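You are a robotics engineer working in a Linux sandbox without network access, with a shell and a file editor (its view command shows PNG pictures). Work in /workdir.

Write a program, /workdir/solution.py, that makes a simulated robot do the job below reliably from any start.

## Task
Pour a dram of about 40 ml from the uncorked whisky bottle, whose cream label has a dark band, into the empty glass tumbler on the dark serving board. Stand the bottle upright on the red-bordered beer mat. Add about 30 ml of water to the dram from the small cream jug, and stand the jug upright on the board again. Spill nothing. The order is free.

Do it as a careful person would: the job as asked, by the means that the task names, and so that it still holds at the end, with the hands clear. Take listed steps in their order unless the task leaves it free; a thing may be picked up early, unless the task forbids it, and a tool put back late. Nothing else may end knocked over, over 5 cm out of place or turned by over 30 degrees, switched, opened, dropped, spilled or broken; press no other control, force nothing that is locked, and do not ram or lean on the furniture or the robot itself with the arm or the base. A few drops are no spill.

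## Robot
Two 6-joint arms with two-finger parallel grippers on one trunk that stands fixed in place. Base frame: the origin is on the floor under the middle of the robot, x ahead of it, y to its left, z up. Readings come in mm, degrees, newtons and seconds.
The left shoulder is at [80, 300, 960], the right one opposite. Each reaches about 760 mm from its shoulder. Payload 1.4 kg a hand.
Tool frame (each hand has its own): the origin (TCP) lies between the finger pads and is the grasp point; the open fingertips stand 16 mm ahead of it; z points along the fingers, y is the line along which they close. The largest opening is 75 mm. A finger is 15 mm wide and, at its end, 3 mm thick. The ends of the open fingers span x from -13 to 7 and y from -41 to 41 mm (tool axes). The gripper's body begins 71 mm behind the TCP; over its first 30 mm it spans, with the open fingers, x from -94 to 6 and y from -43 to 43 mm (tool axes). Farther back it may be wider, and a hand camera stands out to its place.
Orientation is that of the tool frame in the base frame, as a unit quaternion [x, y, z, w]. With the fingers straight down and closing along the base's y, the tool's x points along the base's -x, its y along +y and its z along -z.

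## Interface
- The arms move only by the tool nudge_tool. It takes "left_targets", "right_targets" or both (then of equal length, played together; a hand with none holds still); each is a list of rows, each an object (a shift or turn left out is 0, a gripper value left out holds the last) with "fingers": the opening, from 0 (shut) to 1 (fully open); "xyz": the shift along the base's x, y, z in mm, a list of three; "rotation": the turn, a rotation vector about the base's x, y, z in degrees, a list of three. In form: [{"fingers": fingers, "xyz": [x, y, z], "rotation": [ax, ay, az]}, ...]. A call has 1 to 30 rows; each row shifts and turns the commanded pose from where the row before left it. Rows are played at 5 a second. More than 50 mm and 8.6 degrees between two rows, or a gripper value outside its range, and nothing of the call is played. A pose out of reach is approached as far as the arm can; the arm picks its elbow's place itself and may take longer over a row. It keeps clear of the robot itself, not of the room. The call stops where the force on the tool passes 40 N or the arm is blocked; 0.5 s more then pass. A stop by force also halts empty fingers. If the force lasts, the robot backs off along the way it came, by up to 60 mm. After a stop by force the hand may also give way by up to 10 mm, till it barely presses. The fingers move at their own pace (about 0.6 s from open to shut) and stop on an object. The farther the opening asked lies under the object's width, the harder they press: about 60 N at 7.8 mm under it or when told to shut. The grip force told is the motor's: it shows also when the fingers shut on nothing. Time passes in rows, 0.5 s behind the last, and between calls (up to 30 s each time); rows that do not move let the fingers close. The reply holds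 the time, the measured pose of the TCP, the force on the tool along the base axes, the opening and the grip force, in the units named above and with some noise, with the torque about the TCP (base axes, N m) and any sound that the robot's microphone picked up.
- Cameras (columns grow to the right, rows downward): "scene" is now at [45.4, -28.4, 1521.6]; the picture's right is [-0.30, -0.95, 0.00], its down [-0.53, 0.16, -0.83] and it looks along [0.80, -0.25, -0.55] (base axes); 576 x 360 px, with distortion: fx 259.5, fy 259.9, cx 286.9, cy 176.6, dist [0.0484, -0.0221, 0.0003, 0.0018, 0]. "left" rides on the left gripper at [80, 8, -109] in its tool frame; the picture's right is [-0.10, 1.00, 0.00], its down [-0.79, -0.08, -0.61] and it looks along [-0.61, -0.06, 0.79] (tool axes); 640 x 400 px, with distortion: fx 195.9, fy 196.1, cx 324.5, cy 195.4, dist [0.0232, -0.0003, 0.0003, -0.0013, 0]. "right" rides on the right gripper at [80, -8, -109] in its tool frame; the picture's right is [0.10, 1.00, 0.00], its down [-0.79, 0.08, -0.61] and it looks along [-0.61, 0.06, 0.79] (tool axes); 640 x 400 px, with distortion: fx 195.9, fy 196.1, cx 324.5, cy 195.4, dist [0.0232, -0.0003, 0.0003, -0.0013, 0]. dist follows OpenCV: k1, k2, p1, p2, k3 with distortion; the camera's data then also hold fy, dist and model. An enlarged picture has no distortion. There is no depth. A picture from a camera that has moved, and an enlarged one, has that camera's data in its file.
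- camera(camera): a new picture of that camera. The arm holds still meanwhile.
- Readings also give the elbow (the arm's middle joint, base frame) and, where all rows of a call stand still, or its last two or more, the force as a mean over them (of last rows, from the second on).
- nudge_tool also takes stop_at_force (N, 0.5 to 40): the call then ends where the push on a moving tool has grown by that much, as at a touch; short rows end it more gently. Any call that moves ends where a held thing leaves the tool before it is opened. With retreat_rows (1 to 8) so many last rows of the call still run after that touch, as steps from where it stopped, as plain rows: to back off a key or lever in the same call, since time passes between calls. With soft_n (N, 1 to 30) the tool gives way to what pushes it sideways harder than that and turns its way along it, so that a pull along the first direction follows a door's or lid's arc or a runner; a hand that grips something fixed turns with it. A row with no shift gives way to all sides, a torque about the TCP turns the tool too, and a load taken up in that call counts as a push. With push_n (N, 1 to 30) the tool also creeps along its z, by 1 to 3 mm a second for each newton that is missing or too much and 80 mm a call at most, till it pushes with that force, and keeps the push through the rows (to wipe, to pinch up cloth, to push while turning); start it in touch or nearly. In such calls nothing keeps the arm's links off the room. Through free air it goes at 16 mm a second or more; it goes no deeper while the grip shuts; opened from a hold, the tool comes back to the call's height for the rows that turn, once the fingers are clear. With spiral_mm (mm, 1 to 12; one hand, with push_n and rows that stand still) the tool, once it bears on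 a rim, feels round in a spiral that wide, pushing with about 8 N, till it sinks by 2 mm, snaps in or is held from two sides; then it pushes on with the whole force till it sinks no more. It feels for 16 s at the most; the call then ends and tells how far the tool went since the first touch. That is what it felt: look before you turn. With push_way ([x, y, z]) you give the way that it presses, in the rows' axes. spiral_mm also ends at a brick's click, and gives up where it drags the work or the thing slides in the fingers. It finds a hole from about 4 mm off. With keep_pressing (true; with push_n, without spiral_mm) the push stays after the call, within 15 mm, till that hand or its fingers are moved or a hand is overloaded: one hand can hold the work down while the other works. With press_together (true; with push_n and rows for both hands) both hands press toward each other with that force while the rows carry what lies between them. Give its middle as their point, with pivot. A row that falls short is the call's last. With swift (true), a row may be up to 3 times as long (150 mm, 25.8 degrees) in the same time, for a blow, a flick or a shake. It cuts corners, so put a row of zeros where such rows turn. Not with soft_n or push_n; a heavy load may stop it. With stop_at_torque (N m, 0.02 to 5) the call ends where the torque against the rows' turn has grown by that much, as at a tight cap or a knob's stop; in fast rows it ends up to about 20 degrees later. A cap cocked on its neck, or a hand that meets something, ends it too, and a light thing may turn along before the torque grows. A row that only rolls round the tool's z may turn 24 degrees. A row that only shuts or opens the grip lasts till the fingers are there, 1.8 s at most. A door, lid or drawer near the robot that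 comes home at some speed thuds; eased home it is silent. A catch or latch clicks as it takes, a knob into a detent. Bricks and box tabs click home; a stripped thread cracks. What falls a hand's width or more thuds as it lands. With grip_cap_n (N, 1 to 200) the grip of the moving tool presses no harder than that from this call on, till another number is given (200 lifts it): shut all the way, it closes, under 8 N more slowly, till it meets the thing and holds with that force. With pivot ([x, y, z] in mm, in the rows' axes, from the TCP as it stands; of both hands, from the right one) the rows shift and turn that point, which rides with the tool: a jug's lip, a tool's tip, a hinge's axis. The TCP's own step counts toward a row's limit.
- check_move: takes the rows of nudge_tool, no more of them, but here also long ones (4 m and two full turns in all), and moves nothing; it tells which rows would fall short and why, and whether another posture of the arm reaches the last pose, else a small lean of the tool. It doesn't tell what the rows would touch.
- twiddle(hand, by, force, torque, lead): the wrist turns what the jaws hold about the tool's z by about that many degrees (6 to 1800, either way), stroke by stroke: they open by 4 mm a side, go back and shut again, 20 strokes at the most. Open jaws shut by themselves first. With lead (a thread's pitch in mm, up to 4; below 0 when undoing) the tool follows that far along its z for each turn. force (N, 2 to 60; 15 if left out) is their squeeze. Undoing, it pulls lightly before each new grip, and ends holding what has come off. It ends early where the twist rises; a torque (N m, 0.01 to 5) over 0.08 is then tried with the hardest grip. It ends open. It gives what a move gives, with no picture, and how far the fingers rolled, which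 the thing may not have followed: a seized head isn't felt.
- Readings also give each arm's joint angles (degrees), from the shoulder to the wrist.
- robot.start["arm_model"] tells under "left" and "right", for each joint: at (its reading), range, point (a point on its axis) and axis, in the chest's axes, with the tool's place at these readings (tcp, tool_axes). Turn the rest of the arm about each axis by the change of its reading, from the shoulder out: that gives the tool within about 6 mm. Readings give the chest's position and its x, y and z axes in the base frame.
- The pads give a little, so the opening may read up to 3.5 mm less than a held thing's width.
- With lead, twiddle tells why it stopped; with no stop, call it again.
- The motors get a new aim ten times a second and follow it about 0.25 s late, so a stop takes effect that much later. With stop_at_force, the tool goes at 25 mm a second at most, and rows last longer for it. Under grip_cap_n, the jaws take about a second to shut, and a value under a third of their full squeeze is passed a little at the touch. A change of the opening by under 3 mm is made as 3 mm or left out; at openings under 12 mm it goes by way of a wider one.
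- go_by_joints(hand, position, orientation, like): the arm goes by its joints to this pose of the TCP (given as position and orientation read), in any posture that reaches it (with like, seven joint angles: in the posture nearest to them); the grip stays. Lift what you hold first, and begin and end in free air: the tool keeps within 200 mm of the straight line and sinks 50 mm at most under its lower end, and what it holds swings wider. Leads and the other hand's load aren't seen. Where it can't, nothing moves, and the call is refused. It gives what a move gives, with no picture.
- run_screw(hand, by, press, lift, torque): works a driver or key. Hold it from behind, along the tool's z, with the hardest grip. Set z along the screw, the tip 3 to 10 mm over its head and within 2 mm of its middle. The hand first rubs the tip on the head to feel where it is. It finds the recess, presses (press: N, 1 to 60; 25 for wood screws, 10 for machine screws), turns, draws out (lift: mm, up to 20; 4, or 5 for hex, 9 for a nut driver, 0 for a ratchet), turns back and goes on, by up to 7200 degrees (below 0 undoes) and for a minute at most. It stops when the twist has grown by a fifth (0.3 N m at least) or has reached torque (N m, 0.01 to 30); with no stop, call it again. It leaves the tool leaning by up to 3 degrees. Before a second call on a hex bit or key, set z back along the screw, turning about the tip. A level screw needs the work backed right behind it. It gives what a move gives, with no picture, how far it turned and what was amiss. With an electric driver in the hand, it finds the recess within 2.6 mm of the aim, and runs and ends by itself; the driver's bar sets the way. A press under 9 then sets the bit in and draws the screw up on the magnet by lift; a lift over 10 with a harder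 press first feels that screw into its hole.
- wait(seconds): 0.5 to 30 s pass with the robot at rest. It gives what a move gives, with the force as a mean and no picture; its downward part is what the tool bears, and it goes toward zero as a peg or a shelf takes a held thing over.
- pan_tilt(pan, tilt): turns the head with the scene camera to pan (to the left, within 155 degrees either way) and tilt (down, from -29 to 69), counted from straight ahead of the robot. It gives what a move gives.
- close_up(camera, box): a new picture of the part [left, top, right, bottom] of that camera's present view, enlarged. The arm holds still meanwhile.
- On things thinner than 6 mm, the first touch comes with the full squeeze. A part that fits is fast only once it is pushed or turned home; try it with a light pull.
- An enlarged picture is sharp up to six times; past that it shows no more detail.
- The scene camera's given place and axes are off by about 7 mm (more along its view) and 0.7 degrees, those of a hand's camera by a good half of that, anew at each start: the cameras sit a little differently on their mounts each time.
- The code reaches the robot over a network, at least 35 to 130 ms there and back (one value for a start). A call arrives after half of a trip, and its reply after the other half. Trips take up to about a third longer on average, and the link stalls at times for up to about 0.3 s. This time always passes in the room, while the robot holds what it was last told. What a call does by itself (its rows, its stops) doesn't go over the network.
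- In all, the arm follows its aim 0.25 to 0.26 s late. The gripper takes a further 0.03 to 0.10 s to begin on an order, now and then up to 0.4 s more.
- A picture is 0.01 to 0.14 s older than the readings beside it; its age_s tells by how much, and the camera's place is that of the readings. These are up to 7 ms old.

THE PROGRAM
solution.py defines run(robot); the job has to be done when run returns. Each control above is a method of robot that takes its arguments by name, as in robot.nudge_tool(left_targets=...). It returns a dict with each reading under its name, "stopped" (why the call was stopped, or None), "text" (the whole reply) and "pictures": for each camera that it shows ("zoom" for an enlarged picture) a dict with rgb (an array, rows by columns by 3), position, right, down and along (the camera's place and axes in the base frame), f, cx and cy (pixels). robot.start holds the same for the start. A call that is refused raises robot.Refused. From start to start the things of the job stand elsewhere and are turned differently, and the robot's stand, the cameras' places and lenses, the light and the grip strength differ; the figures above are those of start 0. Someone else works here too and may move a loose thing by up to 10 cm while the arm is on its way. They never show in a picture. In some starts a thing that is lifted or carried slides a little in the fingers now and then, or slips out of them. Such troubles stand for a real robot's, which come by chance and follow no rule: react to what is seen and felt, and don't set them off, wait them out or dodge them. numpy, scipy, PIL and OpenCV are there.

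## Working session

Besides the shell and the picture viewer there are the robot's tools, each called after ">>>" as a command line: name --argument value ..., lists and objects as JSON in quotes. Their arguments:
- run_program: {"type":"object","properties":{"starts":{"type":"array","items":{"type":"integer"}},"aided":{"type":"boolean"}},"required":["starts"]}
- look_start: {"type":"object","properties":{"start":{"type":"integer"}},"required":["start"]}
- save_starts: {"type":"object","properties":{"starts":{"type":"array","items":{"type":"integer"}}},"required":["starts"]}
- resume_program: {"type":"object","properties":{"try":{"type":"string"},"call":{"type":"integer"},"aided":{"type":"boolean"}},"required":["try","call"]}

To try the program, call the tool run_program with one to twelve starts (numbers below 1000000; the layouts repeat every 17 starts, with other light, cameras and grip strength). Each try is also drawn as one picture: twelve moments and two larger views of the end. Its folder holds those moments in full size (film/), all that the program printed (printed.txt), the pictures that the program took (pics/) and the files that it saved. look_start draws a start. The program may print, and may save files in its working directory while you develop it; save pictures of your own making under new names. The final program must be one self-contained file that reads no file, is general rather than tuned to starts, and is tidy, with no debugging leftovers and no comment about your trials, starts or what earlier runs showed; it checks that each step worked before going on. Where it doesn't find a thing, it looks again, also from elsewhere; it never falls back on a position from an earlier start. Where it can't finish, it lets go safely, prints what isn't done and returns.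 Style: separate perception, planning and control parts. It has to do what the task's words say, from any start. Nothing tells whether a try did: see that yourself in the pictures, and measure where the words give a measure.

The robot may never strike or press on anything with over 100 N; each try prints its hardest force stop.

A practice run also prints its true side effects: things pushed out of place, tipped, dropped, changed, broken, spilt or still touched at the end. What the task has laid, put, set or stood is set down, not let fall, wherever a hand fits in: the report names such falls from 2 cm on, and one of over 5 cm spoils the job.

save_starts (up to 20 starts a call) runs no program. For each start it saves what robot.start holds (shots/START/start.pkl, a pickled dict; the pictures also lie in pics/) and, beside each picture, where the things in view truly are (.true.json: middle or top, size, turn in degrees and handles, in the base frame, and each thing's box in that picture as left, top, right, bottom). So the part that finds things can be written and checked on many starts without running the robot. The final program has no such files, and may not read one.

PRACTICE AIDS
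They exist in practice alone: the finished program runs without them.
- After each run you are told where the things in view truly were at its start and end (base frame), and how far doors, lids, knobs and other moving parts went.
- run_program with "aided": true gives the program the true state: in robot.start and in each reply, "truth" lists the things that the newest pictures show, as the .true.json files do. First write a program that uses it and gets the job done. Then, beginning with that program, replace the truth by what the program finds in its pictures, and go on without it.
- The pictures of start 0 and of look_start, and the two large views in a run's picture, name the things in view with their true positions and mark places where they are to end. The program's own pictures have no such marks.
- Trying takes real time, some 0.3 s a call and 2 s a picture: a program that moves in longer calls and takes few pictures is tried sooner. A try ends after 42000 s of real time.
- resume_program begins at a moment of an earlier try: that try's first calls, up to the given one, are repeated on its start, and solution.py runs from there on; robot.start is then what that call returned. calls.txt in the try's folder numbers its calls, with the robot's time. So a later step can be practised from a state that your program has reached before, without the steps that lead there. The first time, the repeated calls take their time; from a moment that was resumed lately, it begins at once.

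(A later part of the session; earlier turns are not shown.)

```bash
cd /workdir && cat src/e_plan.py
```

```text
# ======================================================================================
# Planning
# ======================================================================================

OTHER = {"left": "right", "right": "left"}
OPEN = 75.0
STAND_OFF = 85.0        # from where a hand goes in to grip
LIFT = 25.0             # how far a vessel is raised before it is carried off
LEEWAY = 38.0           # how far from its place the tumbler may be left
YAW_STEP = 7.2          # between the grips, and between the stands, that are tried
REGRIP_COST = 0.8
BOARD_EDGE = np.multiply(BOARD_SIZE, (0.5, 0.5, 1)) - (42, 42, 0)   # for a vessel's middle
ARM_ROOM = np.array([0, 0, 0, 10.0])    # added to the balls of one arm when the other moves


def grips_of(swings, holds, depth):
    """Poses of a vessel in the hand: its lip's bearing from the hand's, and (pitch, height)."""
    return np.array([inverse(hand_pose(height * UP, -swing, pitch) @ pose(depth * UP))
                     for swing in swings for pitch, height in holds])


@dataclass(frozen=True, eq=False)
class Vessel:
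    name: str
    sides: tuple                # the hands that may take it
    grips: np.ndarray
    width: tuple                # the openings that a good grip can have
    weight: float               # a first guess, in newtons
    lip: tuple = None
    lip_short: float = 0.0      # how far before the tumbler's middle the lip is held
    rim_gap: float = 0.0        # that is kept from the tumbler
    tilts: tuple = None         # from one at which nothing runs out yet
    outflow: tuple = None       # the most that can have run out by each of these tilts
    skews: tuple = (0,)         # how far beside its lip's own way it may be tilted


WHISKY = Vessel("bottle", ("left",), grips_of([-90], [(4, 138)], 4), width=(58, 68), weight=5.5,
                lip=(11, 0, 274), lip_short=13, rim_gap=10,
                tilts=(68, 80, 94, 97, 101, 108), outflow=(0, 80, 340, 385, 415, 445))
WATER = Vessel("jug", ("right", "left"),
               grips_of(YAW_STEP * np.r_[-6:7, 17:34:2],
                        [(20, 66), (30, 67), (40, 68), (50, 69)], -4),
               width=(56, 70), weight=3.0, lip=(32, 0, 86), lip_short=9, rim_gap=9,
               tilts=(30, 48, 78), outflow=(0, 55, 162), skews=(0, -10, 10, -18, 18, -26, 26))
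GLASS = Vessel("tumbler", ("left", "right"), grips_of([0], [(20, 70), (28, 64)], 2),
               width=(62, 71), weight=2.5)
VESSELS = {vessel.name: vessel for vessel in (WHISKY, WATER, GLASS)}


def shortfall(value, least, ample):
    """A cost that is 0 from ample on, rises steeply towards least and is endless below that."""
    spare = np.clip((value - least) / (ample - least), 0, 1)
    return np.where(value < least, np.inf, 0.5 * (1 - spare) ** 2 / (spare + 0.15))


def posture_cost(hand, poses, least_bend=5):
    """How near the joints come to their ends, and the elbow to being straight."""
    joints = hand.joints_for(poses)
    stretch = shortfall(joints[..., 2] - JOINT_RANGE[0, 2], least_bend, 24)
    return shortfall(joint_room(joints), 2, 20) + stretch + (joints[..., 4] / 150) ** 2


def backed_off(at, distance):
    return at @ pose(np.multiply.outer(distance, -UP))


def least(options):
    return min(cost for cost, _ in options)


def cheapest(options, what):
    """Of (cost, option) pairs, the option that costs least."""
    cost, option = min(options, key=itemgetter(0), default=(np.inf, None))
    if not np.isfinite(cost):
        raise Trouble(f"there is no free way to {what}")
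    return option


class Pour:
    """A way of tilting a vessel with its lip over the tumbler, as low as it may be."""

    def __init__(self, vessel, grip, skew, heading, raised):
        self.vessel, self.grip = vessel, grip
        self.skew, self.heading, self.raised = skew, heading, raised
        self.tilts = np.linspace(vessel.tilts[0], vessel.tilts[-1], 25)
        gripper = moved_balls(inverse(grip), gripper_balls(np.mean(vessel.width)))
        balls = np.vstack([vessel_balls(vessel.name), gripper])
        balls = moved_balls(self._tilted(self.tilts), balls)
        outside = np.maximum(length(balls[..., :2]) - KINDS["tumbler"].radius, 0)
        room = (balls[..., 3] + vessel.rim_gap) ** 2 - outside ** 2
        over_board = balls[..., 3] + vessel.rim_gap - KINDS["tumbler"].height
        lowest = np.where(room > 0, np.sqrt(np.abs(room)), over_board)
        self.heights = (lowest - balls[..., 2]).max(1)
        fingers = Obstacles(balls=[balls[0, -len(gripper):]])
        self.finger_gap = fingers.distance(np.array([-vessel.lip_short, 0, 0]))

    def _tilted(self, tilt):
        lip = pose((-self.vessel.lip_short, 0, 0), tipping(tilt))
        return lip @ standing(np.negative(self.vessel.lip), self.skew)

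    def hold(self, tumbler, tilt, grip=None):
        """The hand's pose at this tilt, with the planned grip or another."""
        height = KINDS["tumbler"].height + self.raised + np.interp(tilt, self.tilts, self.heights)
        return (standing(place_of(tumbler), self.heading)
                @ shifted(self._tilted(tilt), np.multiply.outer(height, UP))
                @ inverse(self.grip if grip is None else grip))


def best_pour(world, hand, vessel, grip, tumbler):
    """The cost of the best pour with this grip, and that pour."""
    if vessel is WATER and grip[2, 0] < 0:
        return np.inf, None     # a spout that points at the hand would pour over the fingers
    obstacles = world.obstacles("left", "right", "tumbler", vessel.name)
    headings, options = np.arange(0, 360, 6.0), [(np.inf, None)]
    use = np.array([1, 1, 1, 1, 0.3])       # the steepest tilt is seldom needed
    for skew in vessel.skews:
        pours = Pour(vessel, grip, skew, headings[:, None], 0.0)
        poses = pours.hold(tumbler, pours.tilts[::6])
        postures = ((posture_cost(hand, poses, 4 + 7 * use) * use).max(1) + (skew / 50) ** 2
                    + shortfall(pours.finger_gap, 11, 24))
        able = postures < least(options)
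        if not able.any():
            continue
        balls = hand.balls(poses[able], np.mean(vessel.width), vessel.name, grip)
        for raised in (0, 10, 20):
            room = obstacles.clearance(balls + (0, 0, raised, 0)).min(1)
            costs = (postures[able] + shortfall(room, 2, 30)
                     + ((pours.heights[8:].mean() + raised) / 50) ** 2)
            options.append((costs.min(), (skew, headings[able][costs.argmin()], raised)))
    cost, way = min(options, key=itemgetter(0))
    return cost, Pour(vessel, grip, *way) if np.isfinite(cost) else None


def pour_costs(world, vessel, tumbler):
    """The cost of pouring and of watching that, for each hand and grip."""
    costs = np.full((len(vessel.sides), len(vessel.grips)), np.inf)
    later = world.supposing(tumbler=tumbler, jug=None)
    for row, side in zip(costs, vessel.sides):
        pours = [(*best_pour(world, world.hands[side], vessel, vessel.grips[g], tumbler), g)
                 for g in np.flatnonzero(np.isfinite(grip_costs(vessel)))]
        watching = {}       # alike for all pours to one side
        for cost, pour, g in sorted(pours, key=itemgetter(0)):
            if pour:
                way = pour.heading < 180
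                if way not in watching:
                    watching[way] = best_watch(later, side, pour)[0]
                row[g] = cost + watching[way]
    return costs


def hold_costs(world, hand, name, stands, grips):
    """For each pose of a standing vessel and each grip, the cost of going in or out."""
    holds = (stands[:, None] @ inverse(grips)).reshape(-1, 4, 4)
    _, first, same = np.unique(holds[:, :3, 2:].round(2), True, True, axis=0)
    poses = backed_off(holds[first, None], np.linspace(0, STAND_OFF, 4))
    costs = np.maximum(posture_cost(hand, poses).max(-1),
                       posture_cost(hand, shifted(holds[first], LIFT * UP)))
    able = np.isfinite(costs)
    room = world.obstacles("left", "right", name).clearance(hand.balls(poses[able], OPEN))
    costs[able] += shortfall(room.min(-1), 1, 20)
    return costs[same].reshape(len(stands), len(grips))


@cache
def grip_costs(vessel):
    """How near the fingers come to a handle or a spout in each grip."""
    ears = Obstacles(balls=[handle_and_spout()] if vessel is WATER else [])
    ways = backed_off(inverse(vessel.grips)[:, None], np.linspace(0, STAND_OFF, 18))
    return shortfall(ears.clearance(moved_balls(ways, gripper_balls(OPEN))).min(1), 1, 10)


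def room_for(world, shift):
    """Balls on the hand and the tumbler at both ends of a shift, if there is one."""
    if shift is None:
        return None
    holds = np.array([shift.at, shift.move_to]) @ inverse(shift.grip)
    ways = backed_off(holds[:, None], np.array([0, STAND_OFF]))
    return world.hands[shift.side].balls(ways, OPEN, "tumbler", shift.grip).reshape(-1, 4)


def stand_costs(world, name, stands, kept_free=None):
    """How near a vessel would stand to other things, or to balls of room that is kept free."""
    neighbours = world.obstacles("left", "right", "furniture", name)
    if kept_free is not None:
        neighbours.balls.append(kept_free)
    return shortfall(neighbours.clearance(moved_balls(stands, vessel_balls(name))), 1, 30)


def stands_at(places, yaw=0.0, step=YAW_STEP):
    return standing(np.reshape(places, (-1, 1, 3)), yaw + np.arange(0, 360, step)).reshape(-1, 4, 4)


def mat_stands(world):
    """Poses in which to stand the bottle: in the mat's middle, or a little nearer."""
    middle = carry(world.pose_of("mat"), MAT_SIZE[2] * UP)
    return stands_at([middle, middle - (8, 0, 0)], -100)


def places_by(world, at, distance):
    """Places on the board at this distance from a pose, on the robot's side of it."""
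    board = world.pose_of("board")
    places = place_of(at) + distance * compass(np.arange(120, 241, 30.0))
    return carry(board, np.clip(carry(inverse(board), places), -BOARD_EDGE, BOARD_EDGE))


def stands_near(world, at):
    """A pose in which to stand a vessel, and others that are a little nearer or turned."""
    places = np.vstack([place_of(at), *(places_by(world, at, by) for by in (8, 16, 26))])
    return standing(places[:, None], yaw_of(at) + np.r_[0, -6, 6, -12, 12]).reshape(-1, 4, 4)


def board_stands(world, first=None):
    """Poses in which to stand the jug on the board, beginning with first if that is one."""
    places = grid_on(world.pose_of("board"), (-58, 40), (-128, 129), BOARD_Z, 32)
    stands = stands_at(places)
    on_board = first is not None and place_of(first)[2] > BOARD_Z - 1
    return np.vstack([first[None], stands]) if on_board else stands


@dataclass
class Take:
    vessel: Vessel
    side: str
    at: np.ndarray              # the vessel's pose; a round one is counted as turned to suit
    grip: np.ndarray
    move_to: np.ndarray = None  # where to stand it, if it is not taken for pouring


def take_costs(world, vessel, stands):
    """The cost of taking or standing a vessel, for each hand, pose and grip."""
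    return grip_costs(vessel) + np.array([
        hold_costs(world, world.hands[side], vessel.name, stands, vessel.grips)
        for side in vessel.sides])


def ways_round(vessel, at):
    """The poses that a standing vessel may be counted to have."""
    return at[None] if vessel is WATER else stands_at(place_of(at), step=4.0)


def best_take(world, vessel, onward=0.0):
    """The cost of taking a vessel where it stands, given each hand's and grip's onward cost."""
    stands = ways_round(vessel, world.pose_of(vessel.name))
    costs = take_costs(world, vessel, stands) + onward
    h, s, g = np.unravel_index(costs.argmin(), costs.shape)
    return costs.min(), Take(vessel, vessel.sides[h], stands[s], vessel.grips[g])


def best_shift(world, there):
    """The cost of moving the tumbler there without turning it, and how to take it."""
    here, there = (ways_round(GLASS, at) for at in (world.pose_of("tumbler"), there))
    costs = take_costs(world, GLASS, here) + take_costs(world, GLASS, there)
    h, s, g = np.unravel_index(costs.argmin(), costs.shape)
    return (costs.min() + REGRIP_COST + stand_costs(world, "tumbler", there[s]),
            Take(GLASS, GLASS.sides[h], here[s], GLASS.grips[g], there[s]))


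def best_turn(world, pouring, kept_free, later=None):
    """The cost of standing the jug anew till it can be taken to pour, now or in a later world."""
    at, stands = world.pose_of("jug"), board_stands(world)
    crowding = stand_costs(world, "jug", stands, kept_free)
    if crowding.min() > 0.2:
        return np.inf, None
    stands, crowding = stands[crowding <= 0.2], crowding[crowding <= 0.2]
    there = take_costs(world, WATER, stands)
    onward = ((take_costs(later, WATER, stands) if later else there) + pouring).min((0, 2))
    for _ in range(3):
        standing_it = there + (crowding + onward + REGRIP_COST)[:, None]
        onward = np.minimum(onward, (there + standing_it.min(1, keepdims=True)).min((0, 2)))
    costs = take_costs(world, WATER, at[None]) + standing_it
    moves = length(gap(at, stands))
    costs += np.where(moves < 12, np.inf, moves / 2000)[:, None]
    h, s, g = np.unravel_index(costs.argmin(), costs.shape)
    return costs.min(), Take(WATER, WATER.sides[h], at, WATER.grips[g], stands[s])


def nearer_stands(world):
    """Poses on the front half of the board, or close by, to which the tumbler may be moved."""
    (x, y, _), close = BOARD_EDGE, places_by(world, world.pose_of("tumbler"), LEEWAY - 5)
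    return pose([*close, *grid_on(world.pose_of("board"), (-x, 5), (-y, y), BOARD_Z, 35)])


def plan_serving(world, vessel):
    """What to take next: the vessel to pour from it, or what has to stand otherwise first."""
    tumbler = world.pose_of("tumbler")
    cleared = world.supposing(jug=None) if vessel is WATER else world
    prospects = [(0.0, 0, None)]
    for stand in nearer_stands(world):
        trips = 1 if length(gap(tumbler, stand)[:3]) < LEEWAY else 2
        cost, shift = best_shift(cleared, stand)
        prospects.append((trips * cost, trips, shift))
    options = [(np.inf, None)]
    for shifting, trips, shift in sorted(prospects, key=itemgetter(0)):
        if shifting + 0.5 >= least(options):
            break
        stand = shift.move_to if shift else tumbler
        pouring = pour_costs(world, vessel, stand)[:, None]
        later = world.supposing(tumbler=stand)
        cost, take = best_take(later, vessel, pouring)
        first, take = best_shift(world, stand) if shift else (0.0, take)
        options.append((trips * first + cost, take))
        hope = shifting + (pouring + grip_costs(vessel)).min() + REGRIP_COST + 0.2
        if vessel is WATER and hope < least(options):
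            cost, take = best_turn(world, pouring, room_for(world, shift), shift and later)
            options.append((shifting + cost, take))
    return cheapest(options, f"bring the {vessel.name} to the tumbler")


def plan_return(world, vessel, stands):
    """How to take a vessel that is only to be stood elsewhere."""
    if vessel is GLASS:
        options = [best_shift(world, pose(place)) for place in np.unique(place_of(stands), axis=0)]
        options = [(cost + length(gap(stands[0], take.move_to)[:3]) / 80, take)
                   for cost, take in options]
    else:
        options = [best_take(world, vessel, take_costs(world, vessel, stands).min(1)[:, None])]
    return cheapest(options, f"put the {vessel.name} away")


def plan_stand(world, hand, stands, kept_free=None):
    """In which of these poses to stand what a hand holds; the first is preferred."""
    away = length(gap(stands[0], stands))
    costs = (hold_costs(world, hand, hand.held, stands, hand.grip[None])[:, 0]
             + stand_costs(world, hand.held, stands, kept_free) + np.sqrt(away / away.max()))
    return cheapest(zip(costs, stands), f"stand the {hand.held}")


def best_watch(world, side, pour):
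    """The cost of the best pose from which the other hand sees the level, and that pose."""
    worker, hand = world.hands[side], world.hands[OTHER[side]]
    tumbler = place_of(world.pose_of("tumbler"))
    around, distance, rise, swerve = np.transpose(list(product(
        range(90, 271, 6), (260, 310, 360), (14, 18), (-20, 0, 20))))
    eyes = tumbler + 25 * UP + distance[:, None] * (compass(around)
                                                    + np.outer(np.tan(np.radians(rise)), UP))
    poses = hand_pose(eyes, around + 180 + swerve, 8 + rise) @ pose(-place_of(hand.mount))
    costs = ((distance / 800) ** 2 + (swerve / 100) ** 2 + (rise / 30) ** 2 - 0.3
             + sum(length(eyes - poor) < 90 for poor in world.poor_views)
             + posture_cost(hand, poses) + shortfall(place_of(poses)[:, 0], 280, 360))
    name, width = pour.vessel.name, np.mean(pour.vessel.width)
    pouring = worker.balls(pour.hold(pose(tumbler), pour.tilts[::6]), width, name, pour.grip)
    obstacles = world.obstacles("left", "right", name)
    screens = world.obstacles("left", "right", name, "tumbler", "furniture")
    screens.balls.append(pouring.reshape(-1, 4))
    obstacles.balls.append(np.vstack([*pouring, worker.balls(worker.pose)]) + ARM_ROOM)
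    able = np.isfinite(costs)
    costs[able] += shortfall(obstacles.clearance(hand.balls(poses[able])), 12, 60)
    wall = tumbler + np.vstack([ring(27, z, step=15)[:, :3] for z in (10, 42)])
    options = [(np.inf, None)]
    for cost, at in sorted(zip(costs, poses), key=itemgetter(0)):
        if cost < least(options):
            sight = screens.sight_gap(place_of(at @ hand.mount), wall).min()
            options.append((cost + shortfall(sight, 2, 25), at))
    return min(options, key=itemgetter(0))


def plan_pour(world, hand):
    """The pour for what a hand holds, and the pose to watch it from; None for what can't be."""
    pour = best_pour(world, hand, VESSELS[hand.held], hand.grip, world.pose_of("tumbler"))[1]
    return pour, best_watch(world, hand.side, pour)[1] if pour else None


def plan_view(world):
    """How to take the jug out of the way, if it would hide the level of the whisky."""
    left, right = world.hands["left"], world.hands["right"]
    tumbler = world.pose_of("tumbler")
    pour = best_pour(world, left, WHISKY, WHISKY.grips[0], tumbler)[1]
    if not pour or "jug" not in world.things or best_watch(world, "left", pour)[0] < 1.2:
        return None
    at = best_watch(world.supposing(jug=None), "left", pour)[1]
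    if at is None:
        return None
    sight = np.linspace(carry(tumbler, 20 * UP), place_of(at @ right.mount), 12)
    return best_turn(world, 0.0, np.c_[sight, np.full(12, 35)])[1]


def detours(start, goal):
    """Lists of corners to try between two poses: plain ones first, then ones at random."""
    for rise, front in product((None, 0, 40, 80, 130), (2000, 500, 420, 350)):
        corners = np.array([start, goal])
        corners[:, 0, 3] = np.minimum(corners[:, 0, 3], front)
        if rise is not None:
            corners[:, 2, 3] = corners[:, 2, 3].max() + rise
        yield from (corners, corners[1:], corners[:1])
    random = np.random.default_rng(1)
    for steps in random.uniform((-170, -110, 0, 0, 0, -25), (40, 110, 130, 0, 0, 25), (900, 2, 6)):
        yield [nudged(end, step, place_of(end)) for end, step in zip((start, goal), steps)]


def plan_route(world, side, goal):
    """Corner poses of a free way to the goal."""
    hand, other = world.hands[side], world.hands[OTHER[side]]
    start, obstacles = hand.pose, world.obstacles("left", "right", hand.held)
    obstacles.balls.append(other.balls(other.pose) + ARM_ROOM)
    ends = np.array([start, goal])
    room_at_ends = obstacles.clearance(hand.balls(ends))
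    least_joint_room = min(5, joint_room(hand.joints_for(ends)).min() - 1)
    options = [(np.inf, None)]
    for tried, corners in enumerate(detours(start, goal)):
        if tried >= 60 and least(options) < 0.5 + tried / 1000:
            break
        route = [start, *corners, goal]
        poses = np.vstack([line(a, b, 20, 8) for a, b in zip(route, route[1:])])
        if joint_room(hand.joints_for(poses)).min() >= least_joint_room:
            from_ends = length(place_of(poses)[:, None] - place_of(ends))
            wanted = np.minimum((room_at_ends + 0.3 * from_ends).min(1), 35)
            spare = (obstacles.clearance(hand.balls(poses)) - wanted) / np.maximum(wanted, 10)
            options.append((shortfall(spare.min(), -0.65, 0) + len(poses) / 100, route[1:]))
    return cheapest(options, f"move the {side} hand")


def lookout_pose(hand):
    """A pose from which a hand's camera sees the counter from another side."""
    return hand_pose((380, 130 * np.sign(hand.chain.root[1]), 1130), 0, 50)


def park_pose(hand):
    """A pose out of the head camera's view, with any load upright."""
    side = np.sign(hand.chain.root[1])
    if not hand.held:
        return hand_pose((300, 360 * side, 1080), -20 * side, 55)
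    heading = bearing(inverse(hand.grip)[:3, 2])
    return standing((410, 400 * side, 1010), 10 * side - heading) @ inverse(hand.grip)
```

```bash
cd /workdir && cat src/f_control.py
```

```text
# ======================================================================================
# Control
# ======================================================================================

class Arm:
    """Moves one hand to true poses, making up for the soft joints' sag and friction."""

    def __init__(self, robot, world, side):
        self.robot, self.world, self.side = robot, world, side
        self.hand = world.hands[side]
        self.command = self.hand.chain.hand(self.hand.joints)
        self.bias = np.zeros(6)         # what the joints were last seen to miss their aim by
        self.empty_bias = self.bias
        self.moving = np.zeros(6)       # the way each joint last went
        self.aim = self.hand.joints
        self.reached_in = False         # whether something may stand between the fingers

    def _play(self, rows):
        hand = self.hand
        for first in range(0, len(rows), 30):
            reply = self.robot.nudge_tool(**{self.side + "_targets": rows[first:first + 30]})
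            self.world.read(reply)
            if reply["stopped"]:
                self.command = hand.chain.hand(hand.joints)
                self._check_hold()
                raise Trouble(f"the {self.side} hand was {reply['stopped'].split(';')[0]}")
            if any("out of reach" in reading for reading in reply):
                sag = hand.weight * hand.sag(hand.joints)
                self.command = hand.chain.hand(hand.joints - sag - self.bias)
                raise Trouble(f"the {self.side} hand's way was out of reach")
            self._check_hold()

    def _check_hold(self):
        name = self.hand.held
        if name and self.hand.opening < VESSELS[name].width[0]:
            self._unload()
            raise Trouble(f"the {name} slipped out of the fingers")

    def _unload(self):
        self.hand.held, self.hand.weight = None, 0.0
        self.moving, self.bias = np.zeros(6), self.empty_bias

    def follow(self, poses, weight=None, rest=2, touching=False, gently=False):
        """Go through the poses, one a row, while the load that is borne changes to weight.

        A gentle move goes on from the last aim, and makes up only slowly for missing that.
        """
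        self._check_hold()
        hand = self.hand
        joints, reached = hand.joints_for(poses), self.aim if gently else hand.joints
        weight = hand.weight if weight is None else weight
        weights = np.linspace(hand.weight, weight, len(poses) + 1)[1:]
        sags = weights[:, None] * hand.sag(joints)
        rows = []
        for aim, load, sag in zip(joints - hand.flex * sags, weights, sags):
            moves = np.abs(aim - reached) > 0.07
            self.moving = np.where(moves, np.sign(aim - reached), self.moving)
            reached = np.where(moves, aim, reached)
            lead = FRICTION * (1 + 0.07 * load * np.array([0, 1, 1, 1, 0, 0])) * self.moving
            for step in line(self.command, hand.chain.hand(aim + lead - sag - self.bias), 45, 8):
                change = gap(self.command, step).tolist()
                rows.append({"xyz": change[:3], "rotation": change[3:]})
                self.command = step
        hand.weight, self.aim = weight, reached
        self._play(rows + [{}] * rest)
        gain = 0.12 if gently else 0.8 if rest and not touching else 0.0
        self.bias = np.clip(self.bias + gain * (hand.joints - reached), -3, 3)

    def go(self, *corners, pace=1.0, **how):
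        pace *= 0.7 if self.hand.held else 1.0
        route = [self.hand.pose, *corners]
        self.follow(np.vstack([line(a, b, 35 * pace, 7 * pace, eased=True)
                               for a, b in zip(route, route[1:])]), **how)

    def settle(self, goal, within=1.5):
        """Correct the pose, asking less with each try, as sticking joints go to and fro."""
        for allowed in within + 0.7 * np.arange(10):
            miss = gap(self.hand.pose, goal)
            if length(miss[:3]) < allowed and length(miss[3:]) < 0.4 * allowed:
                return
            self.go(goal, pace=0.4)
        raise Trouble(f"the {self.side} hand does not get to its aim")

    def travel(self, goal, within=4.0, check=None):
        """Go to the goal by a free way; stop for the check a hand's breadth before it."""
        if length(gap(self.hand.pose, goal)) < within:
            return
        route = plan_route(self.world, self.side, goal)
        if check:
            leg, halt = next((k, p) for k, ends in enumerate(zip([self.hand.pose, *route], route))
                             for p in line(*ends, 10, 90) if length(gap(p, goal)[:3]) < 90)
            self.go(*route[:leg], halt)
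            check()
            route = route[leg:]
        self.go(*route)
        self.settle(goal, within)

    def rise_from_start(self):
        """Come up from in front of the counter's edge."""
        park = park_pose(self.hand)
        self.go(hand_pose((285, place_of(park)[1], 960), 0, 90), park)

    def grip(self, vessel, grip):
        """Shut the fingers on a vessel that stands between them, and lift it."""
        hand = self.hand
        self._play([{"fingers": 0.8}, {"fingers": 0.0}, {}])
        if not vessel.width[0] <= hand.opening <= vessel.width[1]:
            raise Trouble(f"the fingers did not shut on the {vessel.name}'s body")
        del self.world.things[vessel.name]
        hand.held, hand.grip, hand.first_grip, self.empty_bias = vessel.name, grip, grip, self.bias
        start = hand.pose
        self.follow(line(start, shifted(start, 5 * UP), 1, 1), weight=vessel.weight, rest=0)
        self.go(shifted(start, LIFT * UP), pace=0.4)
        sag = hand.sag(hand.joints)
        more = sag @ (self.bias - self.empty_bias) / (sag @ sag)
        hand.weight, self.bias = hand.weight + more / 0.8, self.bias - more * sag
        self.settle(shifted(start, LIFT * UP), 4)

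    def hover(self, stand):
        self.travel(shifted(stand, LIFT * UP) @ inverse(self.hand.grip))

    def set_down(self, stand):
        """Lower the load till the surface has taken its weight over, and let go."""
        hand = self.hand
        goal = stand @ inverse(hand.grip)
        near = shifted(goal, 8 * UP)
        self.go(near, pace=0.3)
        self.settle(near)
        self.follow(line(near, goal, 1.5, 1), rest=0)
        self.bias = (self.bias + self.empty_bias) / 2
        self.follow(line(goal, shifted(goal, -1.5 * UP), 0.2, 1), weight=0.0, touching=True)
        rest = hand.pose @ hand.grip
        if abs(gap(rest, stand)[2]) > 12 or lean_of(rest) > 6:
            raise Trouble(f"the {hand.held} does not come to stand")
        self.world.things[hand.held] = stand
        self.release()

    def release(self):
        """Open the fingers and draw them back."""
        self._unload()
        self.follow(self.hand.pose[None], rest=0)
        self._play([{"fingers": 1.0}, {}])
        self.go(backed_off(self.hand.pose, STAND_OFF), pace=0.35)
        self.reached_in = False


class Dispenser:
    """Pours in brisk tips, as a trickle would scatter, and reads the gauge after each.

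    A tip goes only so much farther than the last as can let out what is still lacking.
    """

    NEAR_ENOUGH = 3.0
    LEFT_OVER = 0.15    # of what a tip gave, so much more comes with the next
    TIP_BACK = 6.0

    def __init__(self, arm, eyes, gauge, pour):
        self.arm, self.eyes, self.gauge, self.pour = arm, eyes, gauge, pour
        self.tilt, self.aimed_at = pour.tilts[0], 0.0
        self.goal = arm.hand.pose

    def _hold(self, tilt):
        return self.pour.hold(self.arm.world.pose_of("tumbler"), tilt, self.arm.hand.grip)

    def _glide(self, poses, rest=0):
        self.goal = poses[-1]
        self.arm.follow(poses, rest=rest, gently=True)

    def _tilt_to(self, tilt, rows, rest=0, rise=0.0):
        tilts = np.linspace(self.tilt, tilt, rows + 1)[1:]
        self.tilt = tilt
        self._glide(shifted(self._hold(tilts), rise * UP), rest)

    def _aim(self):
        self.eyes.track(self.arm.side)
        if self.arm.hand.has_slid():
            raise Trouble(f"the {self.pour.vessel.name} has slid in the fingers")
        self._glide(line(self.goal, self._hold(self.tilt), 2, 1, eased=True))
        self.aimed_at = self.tilt

    def fill_to(self, target):
        """Pour till the tumbler holds the target; the vessel ends tilted back in any case."""
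        vessel, offered = self.pour.vessel, 0.0
        volume = before = at_first = self.gauge.read()
        try:
            while volume < target - self.NEAR_ENOUGH:
                if offered >= vessel.outflow[-1]:
                    raise Trouble(f"no more comes out of the {vessel.name}")
                if volume < at_first + 2 and self.tilt > self.aimed_at + 5:
                    self._aim()
                offered += target - volume - self.LEFT_OVER * (volume - before)
                self._tilt_to(np.interp(offered, vessel.outflow, vessel.tilts), 8, rest=4)
                self._tilt_to(max(self.tilt - self.TIP_BACK, vessel.tilts[0]), 3, rise=2)
                before, volume = volume, self.gauge.read()
        finally:
            if self.arm.hand.held:
                self._tilt_to(vessel.tilts[0], 12, rise=8)
```

```bash
cd /workdir && cat src/g_job.py
```

```text
# ======================================================================================
# The job
# ======================================================================================

class Job:
    MOST_ROUNDS = 24

    def __init__(self, robot):
        self.world = World(robot.start)
        self.eyes = Eyes(robot, self.world)
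        self.arms = {side: Arm(robot, self.world, side) for side in self.world.hands}
        self.troubles = (Trouble, robot.Refused)
        self.poured = set()
        self.water_mark = None      # the volume at which there is enough water
        self.homes = {}             # where things first stood, turned as when they were last taken
        self.shift = None           # how the tumbler was last moved

    def work(self):
        """Look, do the first thing that is left, and so on till nothing is."""
        for _ in range(self.MOST_ROUNDS):
            try:
                self.look_round()
                left = self.left_to_do()
                if not left:
                    print("The dram is poured and watered; the bottle and the jug are put away.")
                    return
                next(iter(left.values()))()
            except self.troubles as trouble:
                print(f"Looking again, as {trouble}.")
        self.give_up()

    def give_up(self):
        for step in (self.stand_anywhere, self.clear_hands):
            try:
                step()
            except self.troubles as trouble:
                print(f"The hands are not clear, as {trouble}.")
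        print("Not done: " + ("; ".join(self.left_to_do()) or "the last check") + ".")

    def left_to_do(self):
        steps = {}
        if WHISKY not in self.poured:
            steps["pour the whisky"] = partial(self.serve, WHISKY)
        if not self.stands_on("bottle", "mat", MAT_SIZE, 32):
            steps["stand the bottle on the beer mat"] = partial(self.put_away, WHISKY)
        if WATER not in self.poured:
            steps["add the water"] = partial(self.serve, WATER)
        if not self.stands_on("jug", "board", BOARD_SIZE, 28):
            steps["stand the jug on the board"] = partial(self.put_away, WATER)
        if not self.tumbler_is_home():
            steps["put the tumbler back"] = partial(self.put_away, GLASS)
        return steps

    def stands_on(self, name, base, size, margin):
        things = self.world.things
        if name not in things or base not in things:
            return False
        place = place_of(inverse(things[base]) @ things[name])
        return bool(np.all(np.abs(place[:2]) < np.divide(size[:2], 2) - margin))

    def tumbler_is_home(self):
        at = self.world.things.get("tumbler")
        return at is not None and length(gap(at, self.homes.get("tumbler", at))[:3]) < LEEWAY + 3

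    def busy_arm(self):
        return next((arm for arm in self.arms.values() if arm.hand.held), None)

    def clear_hands(self):
        for arm in sorted(self.arms.values(), key=lambda a: place_of(a.hand.pose)[0]):
            if place_of(arm.hand.pose)[2] < BOARD_Z and not arm.reached_in:
                arm.rise_from_start()
            if arm.reached_in and not arm.hand.held:
                arm.release()
            arm.travel(park_pose(arm.hand), within=25)

    def look_round(self):
        self.clear_hands()
        if "board" not in self.world.things:
            self.eyes.aim_head(0, 42)
        self.eyes.survey()
        for side in self.arms:
            self.eyes.locate(side)

    def find(self, name):
        """A thing's pose; what the head has not seen is sought with the hands' cameras."""
        for arm in self.arms.values():
            if not self.world.knows(name) and not arm.hand.held:
                for lookout in (lookout_pose, park_pose):
                    arm.travel(lookout(arm.hand), within=25)
                    self.eyes.locate(arm.side)
                    self.eyes.seek_missing(self.eyes.panorama(arm.side))
        return self.world.pose_of(name)

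    def serve(self, vessel):
        """Pour from a vessel and put it away, or make one move that prepares for that."""
        world, arm = self.world, self.busy_arm()
        self.find("tumbler")
        self.find(vessel.name)
        if not arm:
            take = (vessel is WHISKY and plan_view(world)) or plan_serving(world, vessel)
            arm = self.pick_up(take)
            if take.vessel is GLASS:
                self.shift = take
            if take.move_to is not None:
                self.stand(arm, stands_near(world, take.move_to))
                return
        hand = arm.hand
        if hand.held == vessel.name and not hand.has_slid():
            pour, watch = plan_pour(world, hand)
            if watch is not None:
                self.pour(arm, pour, watch)
        self.put_away(VESSELS[hand.held])

    def pick_up(self, take):
        arm, world, name = self.arms[take.side], self.world, take.vessel.name
        world.things[name] = take.at

        def sight(*cameras):
            self.eyes.locate(take.side)
            self.eyes.confirm(name, take.side, *cameras)
            return world.things[name] @ inverse(take.grip)

        before = backed_off(take.at @ inverse(take.grip), STAND_OFF)
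        arm.travel(before, check=partial(sight, "scene"))
        for distance in (45, 0):
            goal = backed_off(sight(), distance)
            arm.reached_in = distance == 0
            arm.go(goal, pace=0.3)
            arm.settle(goal)
        at = world.things[name]
        self.homes[name] = pose(place_of(self.homes.get(name, at)), axes_of(at))
        arm.grip(take.vessel, inverse(arm.hand.pose) @ at)
        self.eyes.track(take.side)
        return arm

    def pour(self, arm, pour, watch):
        world, vessel, watcher = self.world, pour.vessel, self.arms[OTHER[arm.side]]

        def sight():
            self.eyes.locate(watcher.side)
            self.eyes.confirm("tumbler", watcher.side, "scene")

        try:
            watcher.travel(watch, check=sight)
            sight()
            start = pour.hold(world.pose_of("tumbler"), pour.tilts[0])
            arm.travel(shifted(start, 8 * UP), check=sight)
            sight()
            gauge = Gauge(self.eyes, watcher.side)
            Dispenser(arm, self.eyes, gauge, pour).fill_to(self.mark_for(vessel, gauge))
        except Trouble:
            if arm.hand.held:
                world.poor_views.append(place_of(watch @ watcher.hand.mount))
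            raise
        self.poured.add(vessel)
        print(f"The tumbler holds {world.volume:.0f} ml after pouring from the {vessel.name}.")
        watcher.travel(park_pose(watcher.hand), within=25)
        self.eyes.locate(watcher.side)

    def mark_for(self, vessel, gauge):
        """The volume that the tumbler is to be filled to."""
        if vessel is WATER and self.water_mark is None:
            dram = gauge.read()
            if dram < DRAM_ML / 2:
                raise Trouble("the dram is not seen in the tumbler")
            self.water_mark = dram + WATER_ML
        return DRAM_ML if vessel is WHISKY else self.water_mark

    def stands_for(self, vessel):
        if vessel is WHISKY:
            if not self.world.knows("mat"):
                self.look_round()
            self.find("mat")
            return mat_stands(self.world)
        home = self.homes.get(vessel.name)
        return (board_stands if vessel is WATER else stands_near)(self.world, home)

    def put_away(self, vessel):
        world, arm = self.world, self.busy_arm()
        if not arm:
            self.find(vessel.name)
            arm = self.pick_up(plan_return(world, vessel, self.stands_for(vessel)))
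        vessel = VESSELS[arm.hand.held]
        shift = self.shift if vessel is WATER and not self.tumbler_is_home() else None
        self.stand(arm, self.stands_for(vessel), room_for(world, shift))

    def stand(self, arm, stands, kept_free=None):
        """Stand the load in one of these poses; failing that, where it can be taken anew."""
        try:
            stand = plan_stand(self.world, arm.hand, stands, kept_free)
        except Trouble:
            self.stand_anywhere()
            raise
        arm.hover(stand)
        self.eyes.track(arm.side)
        if arm.hand.held == "bottle":
            mat = self.world.pose_of("mat")
            self.eyes.confirm("mat", "scene")
            stand = shifted(stand, gap(mat, self.world.pose_of("mat"))[:3])
        arm.set_down(stand)

    def stand_anywhere(self):
        arm = self.busy_arm()
        if arm:
            home = self.homes[arm.hand.held]
            stands = np.vstack([stands_at(place_of(home), yaw_of(home)), board_stands(self.world)])
            stand = plan_stand(self.world, arm.hand, stands)
            arm.hover(stand)
            arm.set_down(stand)


def run(robot):
    Job(robot).work()
```

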